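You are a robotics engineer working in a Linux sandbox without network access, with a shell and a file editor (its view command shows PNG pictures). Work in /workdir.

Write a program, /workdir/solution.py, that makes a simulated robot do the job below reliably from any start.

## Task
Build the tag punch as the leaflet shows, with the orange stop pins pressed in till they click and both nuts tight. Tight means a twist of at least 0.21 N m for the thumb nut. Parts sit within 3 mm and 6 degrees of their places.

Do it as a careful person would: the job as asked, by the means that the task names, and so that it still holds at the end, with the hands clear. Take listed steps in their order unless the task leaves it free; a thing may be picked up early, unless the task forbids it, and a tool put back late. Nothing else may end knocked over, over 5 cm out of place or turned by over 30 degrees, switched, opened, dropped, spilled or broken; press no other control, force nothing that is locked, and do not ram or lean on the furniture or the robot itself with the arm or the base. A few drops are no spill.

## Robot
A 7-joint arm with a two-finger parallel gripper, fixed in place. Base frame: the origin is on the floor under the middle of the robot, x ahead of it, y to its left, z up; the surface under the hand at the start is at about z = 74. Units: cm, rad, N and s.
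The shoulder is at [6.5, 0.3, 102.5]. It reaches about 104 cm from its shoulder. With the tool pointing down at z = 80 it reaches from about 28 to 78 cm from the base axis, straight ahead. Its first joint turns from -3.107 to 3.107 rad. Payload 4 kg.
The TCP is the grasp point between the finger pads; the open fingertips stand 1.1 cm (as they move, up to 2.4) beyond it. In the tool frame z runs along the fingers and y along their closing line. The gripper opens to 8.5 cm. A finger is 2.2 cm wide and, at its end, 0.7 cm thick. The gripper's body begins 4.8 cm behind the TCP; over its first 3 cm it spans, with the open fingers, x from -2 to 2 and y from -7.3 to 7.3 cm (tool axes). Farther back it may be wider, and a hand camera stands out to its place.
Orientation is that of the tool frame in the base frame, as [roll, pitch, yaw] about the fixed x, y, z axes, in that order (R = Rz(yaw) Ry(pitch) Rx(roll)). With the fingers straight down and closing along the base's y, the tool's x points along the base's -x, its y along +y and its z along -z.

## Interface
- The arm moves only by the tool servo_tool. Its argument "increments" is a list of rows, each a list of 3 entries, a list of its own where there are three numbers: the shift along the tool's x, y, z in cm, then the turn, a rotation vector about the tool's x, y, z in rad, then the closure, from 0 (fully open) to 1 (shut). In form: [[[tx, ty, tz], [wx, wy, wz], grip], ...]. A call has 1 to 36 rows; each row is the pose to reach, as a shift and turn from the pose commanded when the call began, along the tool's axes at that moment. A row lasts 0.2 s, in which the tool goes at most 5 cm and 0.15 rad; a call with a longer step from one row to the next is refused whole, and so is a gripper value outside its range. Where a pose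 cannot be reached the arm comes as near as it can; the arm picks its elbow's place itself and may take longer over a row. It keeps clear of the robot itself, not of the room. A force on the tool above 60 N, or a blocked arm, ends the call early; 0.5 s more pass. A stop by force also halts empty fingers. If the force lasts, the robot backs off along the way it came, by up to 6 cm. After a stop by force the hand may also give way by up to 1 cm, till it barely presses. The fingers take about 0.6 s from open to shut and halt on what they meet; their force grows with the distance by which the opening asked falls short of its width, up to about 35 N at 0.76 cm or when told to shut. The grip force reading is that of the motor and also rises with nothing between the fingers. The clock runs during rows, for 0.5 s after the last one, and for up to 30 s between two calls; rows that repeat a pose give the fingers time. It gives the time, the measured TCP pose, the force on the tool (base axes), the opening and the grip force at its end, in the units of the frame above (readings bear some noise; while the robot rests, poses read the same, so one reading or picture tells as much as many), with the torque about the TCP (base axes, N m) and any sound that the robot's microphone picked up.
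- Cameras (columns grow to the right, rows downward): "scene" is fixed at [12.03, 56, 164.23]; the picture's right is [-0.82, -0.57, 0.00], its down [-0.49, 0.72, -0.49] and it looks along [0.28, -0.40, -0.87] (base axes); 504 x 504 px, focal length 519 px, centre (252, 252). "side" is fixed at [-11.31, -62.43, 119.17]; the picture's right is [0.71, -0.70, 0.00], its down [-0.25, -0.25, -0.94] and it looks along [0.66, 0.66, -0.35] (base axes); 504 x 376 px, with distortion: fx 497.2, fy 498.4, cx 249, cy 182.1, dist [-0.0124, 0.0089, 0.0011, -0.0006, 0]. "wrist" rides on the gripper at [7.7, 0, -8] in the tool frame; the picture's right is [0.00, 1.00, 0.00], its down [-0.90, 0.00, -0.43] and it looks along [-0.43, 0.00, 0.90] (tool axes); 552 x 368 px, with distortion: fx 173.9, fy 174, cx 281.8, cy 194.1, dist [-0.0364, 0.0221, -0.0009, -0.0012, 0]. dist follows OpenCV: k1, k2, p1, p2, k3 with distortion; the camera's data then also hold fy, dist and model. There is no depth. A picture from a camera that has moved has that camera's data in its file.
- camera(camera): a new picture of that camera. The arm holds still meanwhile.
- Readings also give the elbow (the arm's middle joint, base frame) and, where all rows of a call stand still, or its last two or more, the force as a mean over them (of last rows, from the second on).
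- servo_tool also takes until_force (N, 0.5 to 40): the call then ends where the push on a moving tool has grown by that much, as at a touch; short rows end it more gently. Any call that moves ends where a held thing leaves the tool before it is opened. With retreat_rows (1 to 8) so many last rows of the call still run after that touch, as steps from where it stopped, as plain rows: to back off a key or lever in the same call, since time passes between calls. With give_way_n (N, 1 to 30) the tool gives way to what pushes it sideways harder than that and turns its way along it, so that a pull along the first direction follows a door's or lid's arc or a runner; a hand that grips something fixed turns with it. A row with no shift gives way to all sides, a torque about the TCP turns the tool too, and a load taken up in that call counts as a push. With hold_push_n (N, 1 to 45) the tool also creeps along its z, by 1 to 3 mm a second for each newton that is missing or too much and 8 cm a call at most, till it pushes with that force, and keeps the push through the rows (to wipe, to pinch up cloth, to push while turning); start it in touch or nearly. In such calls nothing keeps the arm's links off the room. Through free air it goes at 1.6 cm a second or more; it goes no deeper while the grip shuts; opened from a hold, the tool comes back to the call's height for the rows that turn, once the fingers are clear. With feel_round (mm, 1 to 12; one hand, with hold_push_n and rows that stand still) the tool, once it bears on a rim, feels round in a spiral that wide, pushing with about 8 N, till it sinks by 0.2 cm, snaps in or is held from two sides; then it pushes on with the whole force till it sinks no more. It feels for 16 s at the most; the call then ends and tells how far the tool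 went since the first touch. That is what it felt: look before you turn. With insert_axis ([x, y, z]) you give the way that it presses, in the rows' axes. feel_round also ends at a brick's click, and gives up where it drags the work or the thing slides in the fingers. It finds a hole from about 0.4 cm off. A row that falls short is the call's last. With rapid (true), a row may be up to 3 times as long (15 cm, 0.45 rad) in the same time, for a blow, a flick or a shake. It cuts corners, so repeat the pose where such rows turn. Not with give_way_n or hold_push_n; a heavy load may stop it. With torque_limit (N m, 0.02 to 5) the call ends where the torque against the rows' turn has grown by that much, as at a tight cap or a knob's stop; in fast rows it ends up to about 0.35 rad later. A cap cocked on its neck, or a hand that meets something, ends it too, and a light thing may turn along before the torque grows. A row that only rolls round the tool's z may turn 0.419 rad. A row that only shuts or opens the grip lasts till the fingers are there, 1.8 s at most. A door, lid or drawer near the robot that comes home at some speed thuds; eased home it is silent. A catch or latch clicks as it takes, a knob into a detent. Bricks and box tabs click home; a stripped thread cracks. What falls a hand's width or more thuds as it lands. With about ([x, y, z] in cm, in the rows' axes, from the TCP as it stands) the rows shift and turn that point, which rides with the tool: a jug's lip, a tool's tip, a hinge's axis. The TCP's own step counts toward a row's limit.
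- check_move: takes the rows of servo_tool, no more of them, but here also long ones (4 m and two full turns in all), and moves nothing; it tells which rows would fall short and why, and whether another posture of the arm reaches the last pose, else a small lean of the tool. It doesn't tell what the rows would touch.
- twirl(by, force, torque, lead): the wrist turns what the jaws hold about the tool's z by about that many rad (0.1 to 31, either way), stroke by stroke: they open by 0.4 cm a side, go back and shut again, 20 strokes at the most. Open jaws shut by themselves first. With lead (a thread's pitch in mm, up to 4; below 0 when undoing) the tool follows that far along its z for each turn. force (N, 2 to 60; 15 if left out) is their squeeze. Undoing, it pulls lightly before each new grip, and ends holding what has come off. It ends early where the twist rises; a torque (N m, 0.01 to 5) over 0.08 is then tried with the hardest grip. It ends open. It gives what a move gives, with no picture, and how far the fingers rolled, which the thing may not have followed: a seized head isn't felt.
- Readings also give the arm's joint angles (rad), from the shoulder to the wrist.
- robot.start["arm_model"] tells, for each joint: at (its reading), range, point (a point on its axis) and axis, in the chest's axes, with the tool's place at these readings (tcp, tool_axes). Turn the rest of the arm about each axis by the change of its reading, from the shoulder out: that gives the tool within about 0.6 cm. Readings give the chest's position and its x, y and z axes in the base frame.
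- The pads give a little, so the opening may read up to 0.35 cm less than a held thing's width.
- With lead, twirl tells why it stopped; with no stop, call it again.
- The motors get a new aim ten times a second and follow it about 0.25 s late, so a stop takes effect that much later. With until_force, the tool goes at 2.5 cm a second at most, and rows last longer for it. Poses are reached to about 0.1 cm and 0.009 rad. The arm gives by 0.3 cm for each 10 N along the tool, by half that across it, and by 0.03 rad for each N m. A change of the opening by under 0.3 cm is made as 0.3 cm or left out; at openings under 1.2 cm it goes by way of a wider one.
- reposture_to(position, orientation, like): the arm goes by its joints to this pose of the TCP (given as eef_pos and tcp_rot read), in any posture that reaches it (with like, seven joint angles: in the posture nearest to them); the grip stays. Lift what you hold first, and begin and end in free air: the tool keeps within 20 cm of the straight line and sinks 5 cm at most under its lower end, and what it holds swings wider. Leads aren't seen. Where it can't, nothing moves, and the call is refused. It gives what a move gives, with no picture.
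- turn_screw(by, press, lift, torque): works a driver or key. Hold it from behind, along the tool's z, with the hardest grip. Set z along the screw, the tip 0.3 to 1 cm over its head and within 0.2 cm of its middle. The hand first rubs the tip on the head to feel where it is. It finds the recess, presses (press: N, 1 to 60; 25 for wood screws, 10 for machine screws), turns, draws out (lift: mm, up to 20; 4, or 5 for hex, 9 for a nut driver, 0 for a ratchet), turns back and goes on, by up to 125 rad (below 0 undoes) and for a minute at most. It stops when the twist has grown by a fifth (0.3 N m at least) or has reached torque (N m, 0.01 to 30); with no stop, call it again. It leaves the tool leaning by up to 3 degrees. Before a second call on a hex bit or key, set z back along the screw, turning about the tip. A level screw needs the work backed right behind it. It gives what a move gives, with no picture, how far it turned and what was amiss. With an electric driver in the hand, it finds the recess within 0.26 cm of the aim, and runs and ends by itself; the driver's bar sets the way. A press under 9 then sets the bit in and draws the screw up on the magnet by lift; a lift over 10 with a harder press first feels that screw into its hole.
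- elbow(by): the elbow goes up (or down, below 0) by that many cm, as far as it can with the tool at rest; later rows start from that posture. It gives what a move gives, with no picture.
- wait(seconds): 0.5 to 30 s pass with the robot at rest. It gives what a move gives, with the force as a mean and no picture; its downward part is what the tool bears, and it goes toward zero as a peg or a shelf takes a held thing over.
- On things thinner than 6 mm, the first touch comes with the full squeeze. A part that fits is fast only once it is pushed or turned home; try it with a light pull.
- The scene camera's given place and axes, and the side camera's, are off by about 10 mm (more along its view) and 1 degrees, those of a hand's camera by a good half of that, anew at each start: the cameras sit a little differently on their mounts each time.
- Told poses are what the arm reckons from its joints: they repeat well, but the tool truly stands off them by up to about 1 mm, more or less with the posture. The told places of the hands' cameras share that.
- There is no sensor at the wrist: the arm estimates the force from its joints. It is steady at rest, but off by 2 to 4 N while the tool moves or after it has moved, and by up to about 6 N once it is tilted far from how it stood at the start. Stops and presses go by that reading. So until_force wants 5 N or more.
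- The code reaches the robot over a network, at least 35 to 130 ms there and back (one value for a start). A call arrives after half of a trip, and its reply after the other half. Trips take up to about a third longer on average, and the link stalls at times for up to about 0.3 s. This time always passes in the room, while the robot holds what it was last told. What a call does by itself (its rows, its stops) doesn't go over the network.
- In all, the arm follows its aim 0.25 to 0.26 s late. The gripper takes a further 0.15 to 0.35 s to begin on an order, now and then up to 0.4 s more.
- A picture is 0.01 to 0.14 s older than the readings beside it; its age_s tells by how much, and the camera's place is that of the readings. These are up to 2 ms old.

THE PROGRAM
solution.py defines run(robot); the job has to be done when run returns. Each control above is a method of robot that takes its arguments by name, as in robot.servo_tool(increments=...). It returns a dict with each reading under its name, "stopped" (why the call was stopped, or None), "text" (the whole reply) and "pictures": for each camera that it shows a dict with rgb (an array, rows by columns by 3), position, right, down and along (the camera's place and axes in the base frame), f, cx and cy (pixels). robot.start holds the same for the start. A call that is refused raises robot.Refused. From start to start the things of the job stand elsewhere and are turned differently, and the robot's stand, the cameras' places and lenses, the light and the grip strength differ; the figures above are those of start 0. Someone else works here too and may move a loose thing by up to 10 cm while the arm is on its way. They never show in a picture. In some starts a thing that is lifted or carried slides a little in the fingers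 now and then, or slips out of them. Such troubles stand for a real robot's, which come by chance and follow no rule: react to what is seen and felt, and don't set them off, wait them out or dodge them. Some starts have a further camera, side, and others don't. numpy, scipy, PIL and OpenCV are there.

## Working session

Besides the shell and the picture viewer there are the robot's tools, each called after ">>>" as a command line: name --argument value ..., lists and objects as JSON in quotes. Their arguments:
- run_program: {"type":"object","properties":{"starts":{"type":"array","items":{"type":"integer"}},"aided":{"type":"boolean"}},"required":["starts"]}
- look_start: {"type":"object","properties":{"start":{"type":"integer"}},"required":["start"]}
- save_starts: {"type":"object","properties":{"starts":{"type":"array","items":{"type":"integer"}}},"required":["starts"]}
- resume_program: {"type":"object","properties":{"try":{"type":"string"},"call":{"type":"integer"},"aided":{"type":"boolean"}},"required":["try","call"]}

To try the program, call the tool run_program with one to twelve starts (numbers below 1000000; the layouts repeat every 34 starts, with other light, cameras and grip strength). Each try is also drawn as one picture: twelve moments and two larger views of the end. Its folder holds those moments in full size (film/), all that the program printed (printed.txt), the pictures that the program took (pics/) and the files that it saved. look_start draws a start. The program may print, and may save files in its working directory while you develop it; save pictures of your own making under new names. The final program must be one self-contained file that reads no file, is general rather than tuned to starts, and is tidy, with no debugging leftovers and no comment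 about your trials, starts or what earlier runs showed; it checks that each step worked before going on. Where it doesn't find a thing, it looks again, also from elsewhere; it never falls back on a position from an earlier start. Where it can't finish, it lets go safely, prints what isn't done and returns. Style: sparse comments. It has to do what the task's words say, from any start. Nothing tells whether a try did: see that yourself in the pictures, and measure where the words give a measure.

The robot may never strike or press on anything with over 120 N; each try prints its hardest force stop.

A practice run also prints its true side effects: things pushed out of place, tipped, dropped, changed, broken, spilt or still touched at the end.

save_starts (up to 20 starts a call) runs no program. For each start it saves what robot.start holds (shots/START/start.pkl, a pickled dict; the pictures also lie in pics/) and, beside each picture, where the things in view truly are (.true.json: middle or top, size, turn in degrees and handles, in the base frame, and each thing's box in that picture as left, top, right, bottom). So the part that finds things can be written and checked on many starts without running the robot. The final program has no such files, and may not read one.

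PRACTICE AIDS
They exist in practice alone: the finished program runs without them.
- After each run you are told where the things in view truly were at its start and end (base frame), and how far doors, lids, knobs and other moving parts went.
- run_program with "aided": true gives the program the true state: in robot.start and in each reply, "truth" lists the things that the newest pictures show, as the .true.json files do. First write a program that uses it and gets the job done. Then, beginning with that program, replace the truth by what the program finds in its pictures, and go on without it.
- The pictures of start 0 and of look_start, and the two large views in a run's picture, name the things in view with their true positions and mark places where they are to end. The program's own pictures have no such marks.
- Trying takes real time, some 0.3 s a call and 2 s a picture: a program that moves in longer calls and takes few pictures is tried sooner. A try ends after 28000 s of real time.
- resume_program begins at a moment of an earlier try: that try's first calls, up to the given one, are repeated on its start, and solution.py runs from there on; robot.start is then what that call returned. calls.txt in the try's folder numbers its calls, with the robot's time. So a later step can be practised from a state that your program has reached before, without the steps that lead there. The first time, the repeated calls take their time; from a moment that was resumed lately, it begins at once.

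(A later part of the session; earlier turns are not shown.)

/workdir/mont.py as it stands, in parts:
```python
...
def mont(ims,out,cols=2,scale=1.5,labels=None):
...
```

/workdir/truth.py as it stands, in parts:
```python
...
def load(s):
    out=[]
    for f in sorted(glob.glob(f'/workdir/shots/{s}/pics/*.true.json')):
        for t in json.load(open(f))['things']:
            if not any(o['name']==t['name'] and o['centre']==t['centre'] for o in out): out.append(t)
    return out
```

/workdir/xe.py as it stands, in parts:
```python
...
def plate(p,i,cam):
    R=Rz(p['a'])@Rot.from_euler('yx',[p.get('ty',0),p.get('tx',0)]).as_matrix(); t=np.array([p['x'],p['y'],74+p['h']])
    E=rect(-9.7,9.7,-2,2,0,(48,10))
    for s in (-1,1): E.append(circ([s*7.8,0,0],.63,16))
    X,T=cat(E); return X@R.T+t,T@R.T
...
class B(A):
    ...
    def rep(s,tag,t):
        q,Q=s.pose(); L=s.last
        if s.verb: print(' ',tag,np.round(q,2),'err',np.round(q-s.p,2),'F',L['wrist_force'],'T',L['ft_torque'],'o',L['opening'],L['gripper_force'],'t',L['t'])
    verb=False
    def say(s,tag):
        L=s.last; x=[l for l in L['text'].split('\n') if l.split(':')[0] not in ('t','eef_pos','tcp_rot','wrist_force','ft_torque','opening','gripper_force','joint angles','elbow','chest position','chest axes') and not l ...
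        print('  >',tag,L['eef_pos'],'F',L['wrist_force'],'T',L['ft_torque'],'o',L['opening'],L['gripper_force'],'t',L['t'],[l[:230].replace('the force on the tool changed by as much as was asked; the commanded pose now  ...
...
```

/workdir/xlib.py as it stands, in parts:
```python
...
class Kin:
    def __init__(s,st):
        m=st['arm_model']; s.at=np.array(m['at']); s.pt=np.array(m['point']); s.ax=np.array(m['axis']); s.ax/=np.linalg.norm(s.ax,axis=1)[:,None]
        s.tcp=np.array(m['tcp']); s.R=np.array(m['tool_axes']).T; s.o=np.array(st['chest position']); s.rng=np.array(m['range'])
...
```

```bash
mkdir -p /workdir/src; cd /workdir
cat > src/10_geometry.py <<'E'
"""Builds the tag punch: finds the parts with the hand camera, then fits them in the leaflet's order."""
from dataclasses import dataclass, field

import cv2
import numpy as np
from scipy.spatial.transform import Rotation

TABLE = 74.0
UP = np.array([0.0, 0.0, 1.0])


class Setback(Exception):
    """A step did not work out; the text says what was seen or felt."""


# ---------------------------------------------------------------- geometry

def wrap(angle):
    return (angle + np.pi) % (2 * np.pi) - np.pi


def turn(vector):
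    return cv2.Rodrigues(np.asarray(vector, float))[0]


def turn_of(matrix):
    return Rotation.from_matrix(matrix).as_rotvec()


def unit(vector):
    return vector / np.maximum(np.linalg.norm(vector, axis=-1, keepdims=True), 1e-9)


def flat(angle):
    return np.array([np.cos(angle), np.sin(angle), 0.0])


def apart(a, b):
    return float(np.hypot(a[0] - b[0], a[1] - b[1]))


class Pose:
    def __init__(self, p=(0, 0, 0), R=None):
        self.p = np.array(p, float)
        self.R = np.eye(3) if R is None else np.array(R, float)

    def __mul__(self, other):
        return Pose(self.at(other.p), self.R @ other.R)

    def at(self, points):
        return np.asarray(points, float) @ self.R.T + self.p

    def local(self, points):
        return (np.asarray(points, float) - self.p) @ self.R

    def inverse(self):
        return Pose(-self.p @ self.R, self.R.T)

    def moved(self, shift):
        return Pose(self.p + shift, self.R)

    def raised(self, by):
        return self.moved(by * UP)

    @property
    def yaw(self):
        return float(np.arctan2(self.R[1, 0], self.R[0, 0]))

    @property
    def tilt(self):
        return float(np.arccos(np.clip(abs(self.R[2, 2]), 0, 1)))


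def level(p, yaw=0.0):
    return Pose(p, turn(yaw * UP))


def hand_axes(heading, lean=0.0):
    """Fingers down, the camera on the side of heading; lean swings the fingers toward that side."""
    return turn(heading * UP) @ np.diag([1.0, -1.0, -1.0]) @ turn([0, lean, 0])


def box(x, y, z, frame=None):
    spans = np.sort(np.array([x, y, z], float))
    return (frame or Pose()) * Pose(spans.mean(1)), np.diff(spans).ravel() / 2


def hidden(points, eye, boxes):
    """Which points are behind one of the boxes, seen from eye."""
    out = np.zeros(len(points), bool)
    for frame, half in boxes:
        origin = frame.local(eye)
        ray = frame.local(points) - origin
        ray[np.abs(ray) < 1e-9] = 1e-9
        a, b = (-half - origin) / ray, (half - origin) / ray
        enter, leave = np.minimum(a, b).max(1), np.maximum(a, b).min(1)
        out |= (enter < leave) & (leave > 0) & (enter < 0.995)
    return out


def finger_reach(opening):
    """How far the fingertips stand beyond the TCP; they swing on a parallel linkage."""
    return float(np.sqrt(5.715 ** 2 - (opening / 2 - 0.5) ** 2) - 3.27)


def finger_boxes(opening):
    tip, gap = finger_reach(opening), opening / 2
    boxes = []
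    for s in (-1, 1):
        boxes += [box((-1.1, 1.1), (s * gap, s * (gap + 0.72)), (tip - 3.8, tip)),
                  box((-0.8, 0.8), (s * gap, s * (gap + 1.35)), (tip - 3.8, tip - 0.5)),
                  box((-1.5, 1.5), (s * gap, s * (gap + 3.2)), (tip - 5.2, tip - 3.7)),
                  box((-1.95, 1.95), (s * min(gap, 1.0), s * min(gap + 4.5, 7.4)), (tip - 7.6, tip - 5.0))]
    return boxes + [box((-1.95, 1.95), (-7.2, 7.2), (-10.4, -5.2))]


HAND_BODY = [box((-3.9, 3.9), (-3.9, 3.9), (-16, -10.2)), box((-4.7, 4.7), (-4.7, 4.7), (-30, -16)),
             box((-5.6, -1.9), (-1.8, 1.8), (-12.6, -8.6)), box((6.4, 10.1), (-1.6, 1.6), (-12, -8.2)),
             box((3.7, 6.5), (-0.8, 0.8), (-12.5, -10)), box((3.7, 8.3), (-4.7, 4.7), (-17.6, -13.3))]
E
cat > src/20_arm.py <<'E'


# ---------------------------------------------------------------- the arm

class Arm:
    """Moves the tool in base coordinates and keeps the arm in its elbow-up posture."""
    UPPER, FORE, HAND = 42.08, 31.43, 30.95
    MOST_TWIST = 2.75

    def __init__(self, robot):
        self.robot = robot
        self.shoulder = np.array(robot.start["chest position"]) + [*robot.start["arm_model"]["point"][0][:2], 0]
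        self.read(robot.start)
        self.aim = self.pose
        self.closure = float(np.clip(1 - self.opening / 8.5, 0, 1))

    def read(self, reply):
        self.reply = reply
        self.pose = Pose(reply["eef_pos"], Rotation.from_euler("xyz", reply["tcp_rot"]).as_matrix())
        self.opening = reply["opening"]
        self.force = np.array(reply["wrist_force"])

    def heard(self, sound):
        return sound in self.reply["text"].lower()

    def polar(self, p):
        d = np.asarray(p)[:2] - self.shoulder[:2]
        return float(np.arctan2(d[1], d[0])), float(np.hypot(*d))

    def point(self, azimuth, radius, z):
        return np.array([*(self.shoulder + radius * flat(azimuth))[:2], z])

    def twist(self, pose):
        return wrap(pose.yaw - self.polar(pose.p)[0])

    def stretch(self, pose):
        return float(np.linalg.norm(pose.p - self.HAND * pose.R[:, 2] - self.shoulder))

    def reaches(self, pose):
        return 25.2 < self.stretch(pose) < 72.3 and abs(self.twist(pose)) < self.MOST_TWIST - pose.tilt

    def drawn_in(self, pose):
        """The pose, shifted toward or away from the shoulder till the arm reaches it."""
        outward = flat(self.polar(pose.p)[0])
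        for _ in range(80):
            stretch = self.stretch(pose)
            if 25.2 < stretch < 72.3:
                break
            pose = pose.moved(outward * (0.5 if stretch < 50 else -0.5))
        return pose

    def posture(self, pose):
        azimuth, radius = self.polar(pose.p - self.HAND * pose.R[:, 2])
        d = np.clip(self.stretch(pose), 24.5, 73.4)
        elbow = np.arccos((d * d - self.UPPER ** 2 - self.FORE ** 2) / (2 * self.UPPER * self.FORE))
        shoulder = np.arcsin(min(1, radius / d)) - np.arcsin(self.FORE * np.sin(elbow) / d)
        return [azimuth, shoulder, 0.0, elbow, 0.0, np.pi - shoulder - elbow, self.twist(pose)]

    def unwind(self, pose):
        self.read(self.robot.reposture_to(position=pose.p.tolist(), like=[float(q) for q in self.posture(pose)],
                                          orientation=Rotation.from_matrix(pose.R).as_euler("xyz").tolist()))
        self.aim = pose

    def follow(self, poses, touching=False, **options):
        """Runs one row per pose; tells whether the last one was reached."""
        while poses:
            rows = []
            for pose in poses[:36]:
                spin = turn_of(self.aim.R.T @ pose.R)
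                if np.linalg.norm(spin) > 2.8:
                    break
                rows.append([self.aim.local(pose.p).tolist(), spin.tolist(), self.closure])
            self.read(self.robot.servo_tool(increments=rows, **options))
            self.aim, poses = poses[len(rows) - 1], poses[len(rows):]
            miss, spin = self.pose.p - self.aim.p, turn_of(self.aim.R.T @ self.pose.R)
            if self.reply["stopped"] or "out of reach" in self.reply["text"]:
                self.aim = self.pose
                return False
            if not touching:
                # The commanded pose is not told, so its estimate is drawn toward the measured one.
                far = np.linalg.norm(miss) > 0.15 or np.linalg.norm(spin) > 0.012
                gain = 1.0 if far else 0.15
                self.aim = Pose(self.aim.p + gain * miss, self.aim.R @ turn(gain * spin))
                if np.linalg.norm(miss) > 1.0 or np.linalg.norm(spin) > 0.05:
                    return False
        return True

    def line(self, goal, step=3.0, rest=0, **options):
        spin = turn_of(self.aim.R.T @ goal.R)
        n = int(max(1, np.ceil(np.linalg.norm(goal.p - self.aim.p) / step), np.ceil(np.linalg.norm(spin) / 0.13)))
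        poses = [Pose(self.aim.p + (goal.p - self.aim.p) * k / n, self.aim.R @ turn(spin * k / n))
                 for k in range(1, n + 1)]
        return self.follow(poses + [goal] * rest, **options)

    def move(self, goal, **options):
        if not self.line(goal, **options):
            raise Setback("the arm stopped short of its aim")

    def climb(self, z, step=3.0):
        """Straight up as far as the arm reaches, then up and inward."""
        n = int(np.ceil((z - self.aim.p[2]) / step))
        if n > 0:
            self.follow([self.drawn_in(self.aim.raised((z - self.aim.p[2]) * k / n)) for k in range(1, n + 1)])

    def swing(self, goal, step=3.5):
        """Along an arc about the shoulder, turning the hand the way that the last joint allows."""
        def split(pose):
            return (np.array([*self.polar(pose.p), pose.p[2], self.twist(pose)]),
                    turn_of(hand_axes(pose.yaw).T @ pose.R))
        (a, lean_a), (b, lean_b) = split(self.aim), split(goal)
        d = b - a
        length = np.linalg.norm([d[0] * max(a[1], b[1]), d[1], d[2]])
        n = int(np.ceil(max(1, length / step, (abs(d[0] + d[3]) + np.linalg.norm(lean_b - lean_a)) / 0.135)))
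        poses = []
        for k in np.arange(1, n + 1) / n:
            azimuth, radius, z, twist = a + d * k
            axes = hand_axes(azimuth + twist) @ turn(lean_a + (lean_b - lean_a) * k)
            poses.append(self.drawn_in(Pose(self.point(azimuth, radius, z), axes)))
        arrived = self.follow(poses + poses[-1:])
        if self.reply["stopped"]:
            raise Setback("the hand met something on its way")
        if not arrived or abs(self.reply["joint angles"][2]) > 1.0:
            self.unwind(poses[-1])

    def settle(self, goal, within=0.02, tries=6):
        """Creeps onto the goal by the measured pose; the joints stick by about half a millimetre."""
        self.move(goal, step=1.5)
        for _ in range(tries):
            miss = goal.p - self.pose.p
            if np.hypot(*miss[:2]) < within and abs(miss[2]) < 0.07:
                break
            self.follow([self.aim.moved(miss * 0.7)], touching=True)

    def jaws(self, opening):
        self.closure = float(np.clip(1 - opening / 8.5, 0, 1))
        self.follow([self.aim], touching=True)
E
cat > xt.py <<'E'
import glob,pickle,sys
for _f in sorted(glob.glob('/workdir/src/[1-8]*.py')): exec(compile(open(_f).read(),_f,'exec'))
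def extra(L):
    return [l[:200] for l in L['text'].split('\n') if l.split(':')[0] not in ('t','eef_pos','tcp_rot','wrist_force','ft_torque','opening','gripper_force','joint angles','elbow','chest position','chest axes') and not l.startswith('joints allow')]
E
cat > solution.py <<'E'
import sys; sys.path.insert(0,'/workdir')
from xt import *
def run(robot):
    a=Arm(robot); log=[]
    a.climb(112); az=a.polar(a.pose.p)[0]
    a.unwind(Pose(a.point(az,42,112),hand_axes(az)))
    rng=np.random.default_rng(0)
    for az,r,tw in ((-.9,45,1.5),(-.6,62,-1.5),(-1.,35,0),(-.8,68,2.5)):
        g=Pose(a.point(az,r,90),hand_axes(az+tw)); a.swing(g.raised(8)); print(np.round(a.reply['joint angles'],2))
        for k in range(4):
            a.move(g.raised(2)); g=g.moved([*rng.normal(size=2)*.2,0])
            a.move(g.raised(.6)); o=[]
            for z in (.4,.25,.1):
                o.append(g.local(a.pose.p)[:2]*10)
                a.follow([Pose([*(a.aim.p+.7*(g.p-a.pose.p))[:2],g.p[2]+z],a.aim.R)],touching=True)
            o.append(g.local(a.pose.p)[:2]*10)
            for j in range(4):
                if apart(g.p,a.pose.p)<.02: break
                a.follow([a.aim.moved((g.p-a.pose.p)*[.7,.7,0])],touching=True); o.append(g.local(a.pose.p)[:2]*10)
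            s=' '.join('%.1f,%.1f'%tuple(x) for x in o)+' | '
            for j in range(3):
                a.follow([a.aim.raised(-.12)],touching=True); s+='%.1f,%.1f,%.1f F%.1f  '%(*g.local(a.pose.p)[:2]*10,(a.pose.p[2]-a.aim.p[2])*10,a.force[2])
            print(s, np.round(turn_of(g.R.T@a.pose.R),3))
        a.climb(100)
E
```

```text
(no output)
```

>>> run_program --starts '[0]'

```text
start 0: the program ran to its end; ended at 187 s after 196 calls; force stops 0; side effects: none; picture: runs/008_start0/film.png
truly, at the start (base frame, cm): punch base middle [47.1, 12.1, 80.1], turned -106.0 degrees; die plate middle [39.1, 40.4, 75.6], turned 3.0 degrees; stripper plate middle [39.2, -19.3, 75.6], turned 15.0 degrees; punch plate middle [38.7, 48.2, 75.6], turned 3.0 degrees; head plate middle [49.6, -29.8, 75.6], turned -31.0 degrees; die button middle [43.4, 25.9, 74.9], turned -74.0 degrees; hole punch middle [29.9, -1.4, 76.4], turned -9.0 degrees; die button middle [36.8, 5.5, 74.9], turned -19.0 degrees; hole punch middle [36.9, -8.1, 76.4], turned -45.0 degrees; die button middle [35.8, 11.7, 74.9], turned 170.0 degrees; hole punch middle [52.7, -1.5, 76.4], turned 91.0 degrees; spacer collar middle [42.3, 30.1, 74.4], turned -177.0 degrees; rubber spring middle [58.5, 5.4, 75.2], turned -40.0 degrees; washer middle [57.6, 40.2, 75.3], turned -91.0 degrees; spacer collar middle [50.4, 31.3, 74.4], turned 1.0 degrees; rubber spring middle [58.5, 12.4, 75.2], turned -116.0 degrees
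truly, at the end (base frame, cm): punch base middle [47.1, 12.1, 80.1], turned -106.0 degrees; die plate middle [39.1, 40.4, 75.6], turned 3.0 degrees; stripper plate middle [39.2, -19.3, 75.6], turned 15.0 degrees; punch plate middle [38.7, 48.2, 75.6], turned 3.0 degrees; head plate middle [49.6, -29.8, 75.6], turned -31.0 degrees; die button middle [43.4, 25.9, 74.9], turned -74.0 degrees; hole punch middle [29.9, -1.4, 76.4], turned -9.0 degrees; die button middle [36.8, 5.5, 74.9], turned -19.0 degrees; hole punch middle [36.9, -8.1, 76.4], turned -45.0 degrees; die button middle [35.8, 11.7, 74.9], turned 170.0 degrees; hole punch middle [52.7, -1.5, 76.4], turned 91.0 degrees; spacer collar middle [42.3, 30.1, 74.4], turned -177.0 degrees; rubber spring middle [58.5, 5.4, 75.2], turned -40.0 degrees; washer middle [57.6, 40.2, 75.3], turned -91.0 degrees; spacer collar middle [50.4, 31.3, 74.4], turned 1.0 degrees; rubber spring middle [58.5, 12.4, 75.2], turned -116.0 degrees
 0.3,0.4 | 0.2,0.1,-0.4 F3.7  -0.1,0.2,-0.2 F4.2  0.1,0.1,-0.2 F3.9   [-0.     0.002  0.   ]
0.0,-0.5 -0.1,0.0 -0.1,0.2 -0.1,0.6 -0.1,0.5 -0.3,-0.4 -0.3,-0.4 0.7,0.4 | 0.1,-0.1,-0.2 F2.8  0.2,0.1,-0.4 F2.3  0.1,-0.2,-0.2 F1.9   [-0.     0.002  0.   ]
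-0.1,-0.1 0.1,-0.2 0.2,0.6 -0.9,0.2 0.5,-0.8 0.2,0.4 -0.8,0.4 0.3,-0.3 | 0.2,-0.5,0.5 F2.4  0.2,-0.3,0.5 F2.9  0.4,-0.5,-0.5 F2.9   [ 0.002  0.002 -0.   ]
0.2,0.4 0.2,-0.8 -1.1,0.5 0.3,0.5 -0.0,-0.7 0.1,0.4 0.2,-0.1 | 0.2,0.0,0.3 F1.2  0.0,-0.0,0.5 F0.2  0.3,-0.1,-0.5 F1.7   [ 0.002  0.002 -0.   ]
[-0.38  0.85  0.59  0.85 -0.43  1.54 -1.29]
0.1,-0.3 0.7,-0.0 0.1,0.5 0.2,-0.2 0.1,-0.3 0.1,-0.3 0.1,-0.3 -0.5,0.9 | -0.5,0.5,-0.8 F3.5  -0.6,0.7,-0.8 F3.3  -0.6,0.9,-0.4 F3.1   [-0.002  0.003  0.003]
0.4,-0.1 0.6,0.2 -0.5,-0.2 0.4,0.1 -0.6,-0.4 0.4,0.3 0.3,0.2 -0.6,-0.3 | -0.5,0.0,0.0 F2.1  -0.5,-0.1,-0.2 F1.7  -0.6,0.1,-0.2 F1.8   [-0.002  0.003  0.003]
0.2,0.0 0.0,0.3 0.1,0.1 0.2,-0.1 0.2,-0.1 0.2,-0.1 0.2,-0.1 0.2,-0.1 | -0.6,0.6,0.2 F2.1  -1.0,0.1,-0.1 F2.1  -0.9,0.4,-0.1 F2.3   [-0.002  0.004  0.003]
0.0,-0.3 -0.8,0.7 0.9,0.2 -0.3,-0.6 0.9,-0.0 -0.8,0.4 0.7,-0.4 -0.3,-0.0 | -0.1,0.1,-0.2 F2.0  -0.1,0.2,0.1 F2.0  0.1,0.2,-0.1 F1.8   [-0.002  0.004  0.003]
[-0.61  0.18  0.47  1.9  -0.1   1.08  0.12]
-0.7,-0.2 0.6,-0.2 0.5,-0.1 -0.1,-0.1 | 0.0,-0.1,-0.1 F2.6  -0.3,0.0,0.4 F2.4  -0.4,-0.1,0.3 F2.1   [-0.002  0.005 -0.005]
-0.7,-0.0 0.7,-0.2 -0.4,-0.4 0.0,-0.5 0.2,0.7 0.1,-0.5 0.1,-0.4 0.0,0.6 | 0.1,0.5,0.0 F2.4  -0.1,0.7,0.2 F3.3  -0.1,0.7,0.2 F2.4   [-0.002  0.005 -0.006]
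-0.2,-0.1 -0.2,-0.1 0.2,0.2 -0.0,-1.1 0.2,-0.1 0.2,-0.1 0.2,-0.1 0.2,-0.1 | 0.3,0.9,-0.1 F3.1  0.1,1.0,-0.2 F2.7  0.1,1.0,0.1 F2.5   [-0.002  0.005 -0.005]
-0.4,-0.2 0.6,-0.3 -0.6,-0.4 0.7,0.9 -0.8,-0.5 0.4,-0.4 0.4,-0.4 -0.5,0.6 | -0.2,0.6,-0.1 F2.2  -0.1,0.7,-0.3 F2.0  -0.2,0.5,-0.1 F2.4   [-0.002  0.    -0.005]
[-0.82  1.02 -0.09  0.41  0.08  1.71  2.48]
-0.5,-0.1 0.3,0.5 0.3,0.5 -0.9,-0.7 0.2,0.4 0.8,-0.2 -0.0,0.1 | -0.0,0.3,0.2 F0.9  -0.2,0.3,-0.2 F1.1  -0.3,0.4,-0.1 F1.2   [-0.001 -0.     0.   ]
0.2,-0.2 0.2,-0.4 -0.3,0.2 -0.3,-0.0 -0.3,-0.0 -0.3,-0.0 0.1,0.3 0.1,0.2 | 0.1,-0.3,0.0 F2.5  0.3,0.1,0.0 F2.6  0.5,-0.0,0.0 F3.8   [-0. -0. -0.]
0.3,0.3 -1.1,-0.3 0.3,0.3 0.1,0.3 -0.2,-0.4 0.1,0.6 0.2,0.4 -0.5,-0.7 | -0.5,-0.6,0.2 F2.1  -0.1,-0.7,0.0 F1.9  -0.4,-0.9,0.2 F2.3   [ 0.002 -0.    -0.   ]
-0.6,0.4 -0.2,0.4 0.6,-1.1 -0.0,0.4 -0.0,0.4 -0.0,0.4 -0.0,0.4 -0.9,-0.8 | -0.6,-0.6,0.3 F1.0  -0.7,-0.8,0.0 F1.3  -0.3,-0.7,-0.1 F2.7   [-0. -0. -0.]
```

```bash
cd /workdir; d=$(ls -d runs/*|tail -1); cat $d/printed.txt; python3 -c "
import pickle,mont,cv2
L=pickle.load(open('runs/007_start0/log.pkl','rb'))
ks=[i for i,l in enumerate(L) if l['tag'] in('button_held','pre','post','done','pin_held')][:15]
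mont.mont([L[i]['pic']['rgb'][...,::-1][175:275,230:335].copy() for i in ks],'v/o.png',5,3.4,[L[i]['tag'] for i in ks])"
```

```text
[-0.86  0.39  0.06  1.59 -0.03  1.16  1.53]
0.3,-0.0 0.1,-0.1 -0.7,0.0 0.1,0.2 -0.0,0.3 -0.0,0.3 0.2,-0.9 0.3,0.4 | 0.2,0.1,-0.4 F3.7  -0.1,0.2,-0.2 F4.2  0.1,0.1,-0.2 F3.9   [-0.     0.002  0.   ]
0.0,-0.5 -0.1,0.0 -0.1,0.2 -0.1,0.6 -0.1,0.5 -0.3,-0.4 -0.3,-0.4 0.7,0.4 | 0.1,-0.1,-0.2 F2.8  0.2,0.1,-0.4 F2.3  0.1,-0.2,-0.2 F1.9   [-0.     0.002  0.   ]
-0.1,-0.1 0.1,-0.2 0.2,0.6 -0.9,0.2 0.5,-0.8 0.2,0.4 -0.8,0.4 0.3,-0.3 | 0.2,-0.5,0.5 F2.4  0.2,-0.3,0.5 F2.9  0.4,-0.5,-0.5 F2.9   [ 0.002  0.002 -0.   ]
0.2,0.4 0.2,-0.8 -1.1,0.5 0.3,0.5 -0.0,-0.7 0.1,0.4 0.2,-0.1 | 0.2,0.0,0.3 F1.2  0.0,-0.0,0.5 F0.2  0.3,-0.1,-0.5 F1.7   [ 0.002  0.002 -0.   ]
[-0.38  0.85  0.59  0.85 -0.43  1.54 -1.29]
0.1,-0.3 0.7,-0.0 0.1,0.5 0.2,-0.2 0.1,-0.3 0.1,-0.3 0.1,-0.3 -0.5,0.9 | -0.5,0.5,-0.8 F3.5  -0.6,0.7,-0.8 F3.3  -0.6,0.9,-0.4 F3.1   [-0.002  0.003  0.003]
0.4,-0.1 0.6,0.2 -0.5,-0.2 0.4,0.1 -0.6,-0.4 0.4,0.3 0.3,0.2 -0.6,-0.3 | -0.5,0.0,0.0 F2.1  -0.5,-0.1,-0.2 F1.7  -0.6,0.1,-0.2 F1.8   [-0.002  0.003  0.003]
0.2,0.0 0.0,0.3 0.1,0.1 0.2,-0.1 0.2,-0.1 0.2,-0.1 0.2,-0.1 0.2,-0.1 | -0.6,0.6,0.2 F2.1  -1.0,0.1,-0.1 F2.1  -0.9,0.4,-0.1 F2.3   [-0.002  0.004  0.003]
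0.0,-0.3 -0.8,0.7 0.9,0.2 -0.3,-0.6 0.9,-0.0 -0.8,0.4 0.7,-0.4 -0.3,-0.0 | -0.1,0.1,-0.2 F2.0  -0.1,0.2,0.1 F2.0  0.1,0.2,-0.1 F1.8   [-0.002  0.004  0.003]
[-0.61  0.18  0.47  1.9  -0.1   1.08  0.12]
-0.7,-0.2 0.6,-0.2 0.5,-0.1 -0.1,-0.1 | 0.0,-0.1,-0.1 F2.6  -0.3,0.0,0.4 F2.4  -0.4,-0.1,0.3 F2.1   [-0.002  0.005 -0.005]
-0.7,-0.0 0.7,-0.2 -0.4,-0.4 0.0,-0.5 0.2,0.7 0.1,-0.5 0.1,-0.4 0.0,0.6 | 0.1,0.5,0.0 F2.4  -0.1,0.7,0.2 F3.3  -0.1,0.7,0.2 F2.4   [-0.002  0.005 -0.006]
-0.2,-0.1 -0.2,-0.1 0.2,0.2 -0.0,-1.1 0.2,-0.1 0.2,-0.1 0.2,-0.1 0.2,-0.1 | 0.3,0.9,-0.1 F3.1  0.1,1.0,-0.2 F2.7  0.1,1.0,0.1 F2.5   [-0.002  0.005 -0.005]
-0.4,-0.2 0.6,-0.3 -0.6,-0.4 0.7,0.9 -0.8,-0.5 0.4,-0.4 0.4,-0.4 -0.5,0.6 | -0.2,0.6,-0.1 F2.2  -0.1,0.7,-0.3 F2.0  -0.2,0.5,-0.1 F2.4   [-0.002  0.    -0.005]
[-0.82  1.02 -0.09  0.41  0.08  1.71  2.48]
-0.5,-0.1 0.3,0.5 0.3,0.5 -0.9,-0.7 0.2,0.4 0.8,-0.2 -0.0,0.1 | -0.0,0.3,0.2 F0.9  -0.2,0.3,-0.2 F1.1  -0.3,0.4,-0.1 F1.2   [-0.001 -0.     0.   ]
0.2,-0.2 0.2,-0.4 -0.3,0.2 -0.3,-0.0 -0.3,-0.0 -0.3,-0.0 0.1,0.3 0.1,0.2 | 0.1,-0.3,0.0 F2.5  0.3,0.1,0.0 F2.6  0.5,-0.0,0.0 F3.8   [-0. -0. -0.]
0.3,0.3 -1.1,-0.3 0.3,0.3 0.1,0.3 -0.2,-0.4 0.1,0.6 0.2,0.4 -0.5,-0.7 | -0.5,-0.6,0.2 F2.1  -0.1,-0.7,0.0 F1.9  -0.4,-0.9,0.2 F2.3   [ 0.002 -0.    -0.   ]
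-0.6,0.4 -0.2,0.4 0.6,-1.1 -0.0,0.4 -0.0,0.4 -0.0,0.4 -0.0,0.4 -0.9,-0.8 | -0.6,-0.6,0.3 F1.0  -0.7,-0.8,0.0 F1.3  -0.3,-0.7,-0.1 F2.7   [-0. -0. -0.]
```

View /workdir/v/o.png

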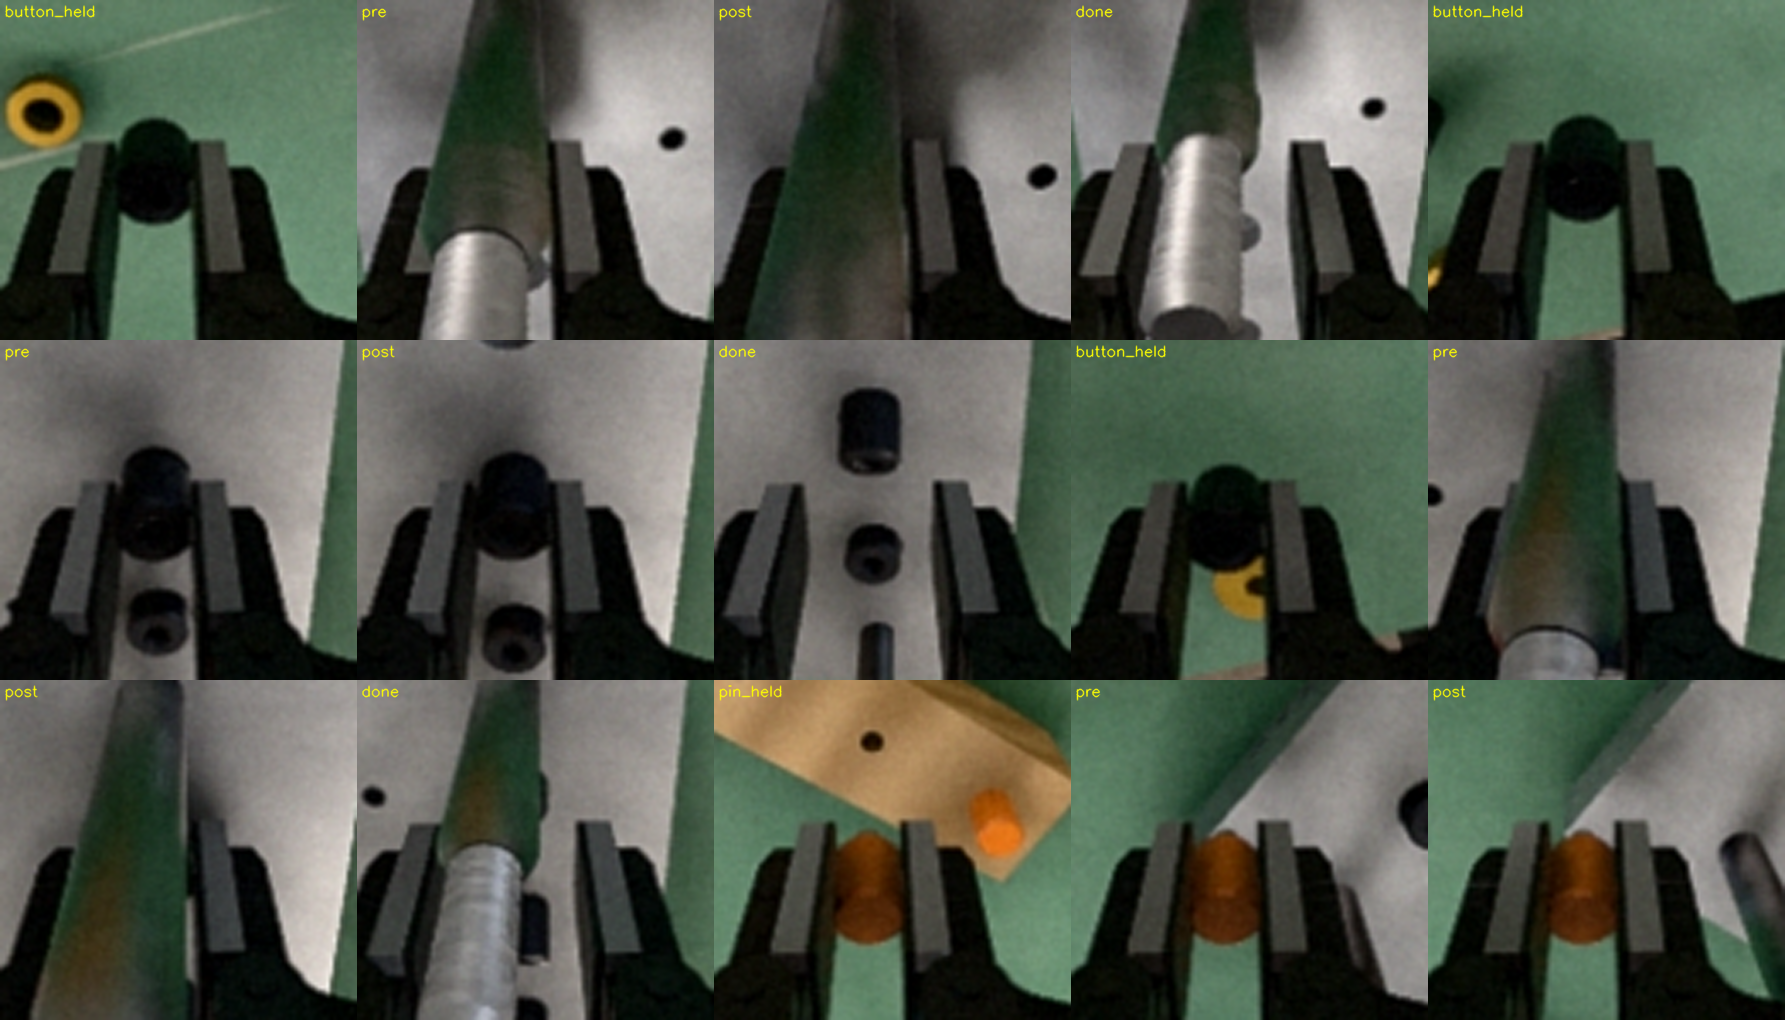

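```bash
cd /workdir; cat > solution.py <<'E'
import sys; sys.path.insert(0,'/workdir')
from xt import *
def run(robot):
    a=Arm(robot)
    a.climb(112); az=a.polar(a.pose.p)[0]
    a.unwind(Pose(a.point(az,42,112),hand_axes(az)))
    g=Pose(a.point(0,52,100),hand_axes(1.0)); a.unwind(g)
    def pr(tag): print(tag,np.round((a.aim.p-g.p)*10,1),np.round((a.pose.p-a.aim.p)*10,1),a.reply['joint angles'],a.reply['wrist_force'])
    for k in range(12): a.follow([a.aim.moved([0,.02,0])],touching=True); pr('y')
    for k in range(12): a.follow([a.aim.moved([.02,0,0])],touching=True); pr('x')
    for name,path in (('hop',[[.3,.3,.3]]),('hop2',[[-.3,-.3,.3]]),('up',[[0,0,.5]]),('dither',[[.2,.2,.2],[-.12,-.12,-.12],[.06,.06,.06]]),('slow',[[.05*k,.05*k,.05*k] for k in range(5,0,-1)])):
        for k in range(5):
            t=g.moved([.013*k,.017*k,0]); a.follow([t.moved(d) for d in path]+[t],touching=True); print(name,np.round((a.pose.p-a.aim.p)*10,1),end=' ')
        print()
    for k in range(3):
        a.follow([a.aim]*10,touching=True); pr('hold')
E
```

```text
(no output)
```

>>> run_program --starts '[0]'

```text
start 0: the program ran to its end; ended at 73 s after 55 calls; force stops 0; side effects: none; picture: runs/009_start0/film.png
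truly, at the start (base frame, cm): punch base middle [47.1, 12.1, 80.1], turned -106.0 degrees; die plate middle [39.1, 40.4, 75.6], turned 3.0 degrees; stripper plate middle [39.2, -19.3, 75.6], turned 15.0 degrees; punch plate middle [38.7, 48.2, 75.6], turned 3.0 degrees; head plate middle [49.6, -29.8, 75.6], turned -31.0 degrees; die button middle [43.4, 25.9, 74.9], turned -74.0 degrees; hole punch middle [29.9, -1.4, 76.4], turned -9.0 degrees; die button middle [36.8, 5.5, 74.9], turned -19.0 degrees; hole punch middle [36.9, -8.1, 76.4], turned -45.0 degrees; die button middle [35.8, 11.7, 74.9], turned 170.0 degrees; hole punch middle [52.7, -1.5, 76.4], turned 91.0 degrees; spacer collar middle [42.3, 30.1, 74.4], turned -177.0 degrees; rubber spring middle [58.5, 5.4, 75.2], turned -40.0 degrees; washer middle [57.6, 40.2, 75.3], turned -91.0 degrees; spacer collar middle [50.4, 31.3, 74.4], turned 1.0 degrees; rubber spring middle [58.5, 12.4, 75.2], turned -116.0 degrees
truly, at the end (base frame, cm): punch base middle [47.1, 12.1, 80.1], turned -106.0 degrees; die plate middle [39.1, 40.4, 75.6], turned 3.0 degrees; stripper plate middle [39.2, -19.3, 75.6], turned 15.0 degrees; punch plate middle [38.7, 48.2, 75.6], turned 3.0 degrees; head plate middle [49.6, -29.8, 75.6], turned -31.0 degrees; die button middle [43.4, 25.9, 74.9], turned -74.0 degrees; hole punch middle [29.9, -1.4, 76.4], turned -9.0 degrees; die button middle [36.8, 5.5, 74.9], turned -19.0 degrees; hole punch middle [36.9, -8.1, 76.4], turned -45.0 degrees; die button middle [35.8, 11.7, 74.9], turned 170.0 degrees; hole punch middle [52.7, -1.5, 76.4], turned 91.0 degrees; spacer collar middle [42.3, 30.1, 74.4], turned -177.0 degrees; rubber spring middle [58.5, 5.4, 75.2],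 turned -40.0 degrees; washer middle [57.6, 40.2, 75.3], turned -91.0 degrees; spacer collar middle [50.4, 31.3, 74.4], turned 1.0 degrees; rubber spring middle [58.5, 12.4, 75.2], turned -116.0 degrees
4, 1.278, 0.01, 1.326, 0.99] [-0.7, -0.9, 2.4]
y [0.  1.8 0. ] [-0.1 -0.3 -0.1] [-0.014, 0.539, -0.024, 1.278, 0.01, 1.326, 0.99] [-0.5, -0.9, 2.5]
y [0. 2. 0.] [-0.1 -0.5 -0.1] [-0.014, 0.539, -0.024, 1.278, 0.01, 1.326, 0.99] [-0.6, -0.8, 2.4]
y [0.  2.2 0. ] [ 0.2  0.7 -0.2] [-0.012, 0.541, -0.024, 1.276, 0.01, 1.328, 0.988] [-1.0, -1.2, 1.3]
y [0.  2.4 0. ] [ 0.2  0.4 -0.3] [-0.012, 0.541, -0.024, 1.276, 0.01, 1.328, 0.988] [-0.9, -1.4, 1.2]
x [0.2 2.4 0. ] [ 0.   0.5 -0.2] [-0.012, 0.541, -0.024, 1.276, 0.01, 1.328, 0.988] [-1.0, -1.2, 1.3]
x [0.4 2.4 0. ] [-0.2  0.5 -0.2] [-0.012, 0.541, -0.024, 1.276, 0.01, 1.328, 0.988] [-1.0, -1.2, 1.2]
x [0.6 2.4 0. ] [ 0.2 -0.2  0.2] [-0.012, 0.541, -0.024, 1.274, 0.01, 1.328, 0.988] [-1.6, -0.2, 1.3]
x [0.8 2.4 0. ] [-0.1 -0.3 -0.1] [-0.014, 0.541, -0.024, 1.274, 0.01, 1.328, 0.99] [-1.5, -0.3, 1.5]
x [1.  2.4 0. ] [ 0.6  0.2 -0.2] [-0.012, 0.543, -0.024, 1.271, 0.01, 1.33, 0.988] [-1.5, -1.1, 1.5]
x [1.2 2.4 0. ] [ 0.3  0.1 -0.2] [-0.012, 0.543, -0.024, 1.271, 0.01, 1.33, 0.988] [-1.6, -0.9, 1.4]
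x [1.4 2.4 0. ] [ 0.1  0.1 -0.2] [-0.012, 0.543, -0.024, 1.271, 0.01, 1.33, 0.988] [-1.7, -1.0, 1.7]
x [1.6 2.4 0. ] [-0.1  0.1 -0.2] [-0.012, 0.543, -0.024, 1.271, 0.01, 1.33, 0.988] [-1.4, -1.0, 1.3]
x [1.8 2.4 0. ] [-0.3  0.1 -0.2] [-0.012, 0.543, -0.024, 1.271, 0.01, 1.33, 0.988] [-1.3, -1.2, 1.4]
x [2.  2.4 0. ] [ 0.6  0.1 -0.1] [-0.012, 0.546, -0.024, 1.265, 0.01, 1.332, 0.988] [-2.1, -1.0, 2.4]
x [2.2 2.4 0. ] [0.4 0.1 0.2] [-0.012, 0.545, -0.024, 1.267, 0.01, 1.332, 0.988] [-1.8, -0.9, 2.5]
x [2.4 2.4 0. ] [0.2 0.1 0.2] [-0.012, 0.546, -0.024, 1.267, 0.01, 1.332, 0.988] [-1.6, -1.1, 2.5]
hop [ 0.5 -0.2  0. ] hop [ 0.7 -0.1 -0.3] hop [ 0.4 -0.2 -0.1] hop [ 0.9 -0.   0.2] hop [ 0.5 -0.3  0.2] 
hop2 [-0.1  0.   0. ] hop2 [0.2 0.  0.5] hop2 [ 0.  -0.   0.1] hop2 [ 0.1 -0.4 -0.1] hop2 [ 0.1 -0.3  0.4] 
up [-0.4 -0.6 -0.2] up [ 0.7 -0.1 -0.2] up [ 0.6 -0.2  0.1] up [-0.1  0.1 -0.1] up [ 0.4 -0.2  0.1] 
dither [ 0.2  0.1 -0.3] dither [0.3 0.  0.4] dither [0.2 0.3 0.3] dither [0.3 0.5 0.4] dither [ 0.4 -0.1  0.1] 
slow [ 0.4 -0.4  0.1] slow [ 0.7 -0.2  0.3] slow [ 0.4 -0.4  0.2] slow [-0.2  0.2 -0.4] slow [0.1 0.5 0.2] 
hold [0.5 0.7 0. ] [0.2 0.5 0.2] [-0.021, 0.541, -0.033, 1.274, 0.016, 1.33, 0.986] [-1.1, 0.7, 1.2]
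hold [0.5 0.7 0. ] [0.2 0.5 0.2] [-0.021, 0.541, -0.033, 1.274, 0.016, 1.33, 0.986] [-1.3, 0.5, 1.2]
hold [0.5 0.7 0. ] [0.2 0.5 0.2] [-0.021, 0.541, -0.033, 1.274, 0.016, 1.33, 0.986] [-1.2, 0.7, 1.1]
```

```bash
cd /workdir; d=$(ls -d runs/*|tail -1); head -24 $d/printed.txt
```

```text
y [0.  0.2 0. ] [-0.2  0.   0. ] [-0.017, 0.539, -0.024, 1.278, 0.01, 1.326, 0.993] [0.1, 0.3, 3.0]
y [0.  0.4 0. ] [-0.2 -0.2  0. ] [-0.017, 0.539, -0.024, 1.278, 0.01, 1.326, 0.993] [0.1, 0.4, 3.0]
y [0.  0.6 0. ] [-0.2 -0.4 -0.1] [-0.017, 0.539, -0.024, 1.278, 0.01, 1.326, 0.993] [-0.1, 0.3, 3.1]
y [0.  0.8 0. ] [ 0.7 -0.1  0.1] [-0.016, 0.541, -0.024, 1.274, 0.01, 1.328, 0.991] [-0.5, -0.7, 2.0]
y [0. 1. 0.] [-0.1  0.6 -0.3] [-0.014, 0.539, -0.024, 1.278, 0.01, 1.326, 0.99] [-0.5, -0.6, 2.5]
y [0.  1.2 0. ] [-0.1  0.3 -0.1] [-0.014, 0.539, -0.024, 1.278, 0.01, 1.326, 0.99] [-0.6, -0.8, 2.4]
y [0.  1.4 0. ] [-0.1  0.1 -0.1] [-0.014, 0.539, -0.024, 1.278, 0.01, 1.326, 0.99] [-0.7, -0.9, 2.6]
y [0.  1.6 0. ] [-0.1 -0.1 -0.1] [-0.014, 0.539, -0.024, 1.278, 0.01, 1.326, 0.99] [-0.7, -0.9, 2.4]
y [0.  1.8 0. ] [-0.1 -0.3 -0.1] [-0.014, 0.539, -0.024, 1.278, 0.01, 1.326, 0.99] [-0.5, -0.9, 2.5]
y [0. 2. 0.] [-0.1 -0.5 -0.1] [-0.014, 0.539, -0.024, 1.278, 0.01, 1.326, 0.99] [-0.6, -0.8, 2.4]
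y [0.  2.2 0. ] [ 0.2  0.7 -0.2] [-0.012, 0.541, -0.024, 1.276, 0.01, 1.328, 0.988] [-1.0, -1.2, 1.3]
y [0.  2.4 0. ] [ 0.2  0.4 -0.3] [-0.012, 0.541, -0.024, 1.276, 0.01, 1.328, 0.988] [-0.9, -1.4, 1.2]
x [0.2 2.4 0. ] [ 0.   0.5 -0.2] [-0.012, 0.541, -0.024, 1.276, 0.01, 1.328, 0.988] [-1.0, -1.2, 1.3]
x [0.4 2.4 0. ] [-0.2  0.5 -0.2] [-0.012, 0.541, -0.024, 1.276, 0.01, 1.328, 0.988] [-1.0, -1.2, 1.2]
x [0.6 2.4 0. ] [ 0.2 -0.2  0.2] [-0.012, 0.541, -0.024, 1.274, 0.01, 1.328, 0.988] [-1.6, -0.2, 1.3]
x [0.8 2.4 0. ] [-0.1 -0.3 -0.1] [-0.014, 0.541, -0.024, 1.274, 0.01, 1.328, 0.99] [-1.5, -0.3, 1.5]
x [1.  2.4 0. ] [ 0.6  0.2 -0.2] [-0.012, 0.543, -0.024, 1.271, 0.01, 1.33, 0.988] [-1.5, -1.1, 1.5]
x [1.2 2.4 0. ] [ 0.3  0.1 -0.2] [-0.012, 0.543, -0.024, 1.271, 0.01, 1.33, 0.988] [-1.6, -0.9, 1.4]
x [1.4 2.4 0. ] [ 0.1  0.1 -0.2] [-0.012, 0.543, -0.024, 1.271, 0.01, 1.33, 0.988] [-1.7, -1.0, 1.7]
x [1.6 2.4 0. ] [-0.1  0.1 -0.2] [-0.012, 0.543, -0.024, 1.271, 0.01, 1.33, 0.988] [-1.4, -1.0, 1.3]
x [1.8 2.4 0. ] [-0.3  0.1 -0.2] [-0.012, 0.543, -0.024, 1.271, 0.01, 1.33, 0.988] [-1.3, -1.2, 1.4]
x [2.  2.4 0. ] [ 0.6  0.1 -0.1] [-0.012, 0.546, -0.024, 1.265, 0.01, 1.332, 0.988] [-2.1, -1.0, 2.4]
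x [2.2 2.4 0. ] [0.4 0.1 0.2] [-0.012, 0.545, -0.024, 1.267, 0.01, 1.332, 0.988] [-1.8, -0.9, 2.5]
x [2.4 2.4 0. ] [0.2 0.1 0.2] [-0.012, 0.546, -0.024, 1.267, 0.01, 1.332, 0.988] [-1.6, -1.1, 2.5]
```

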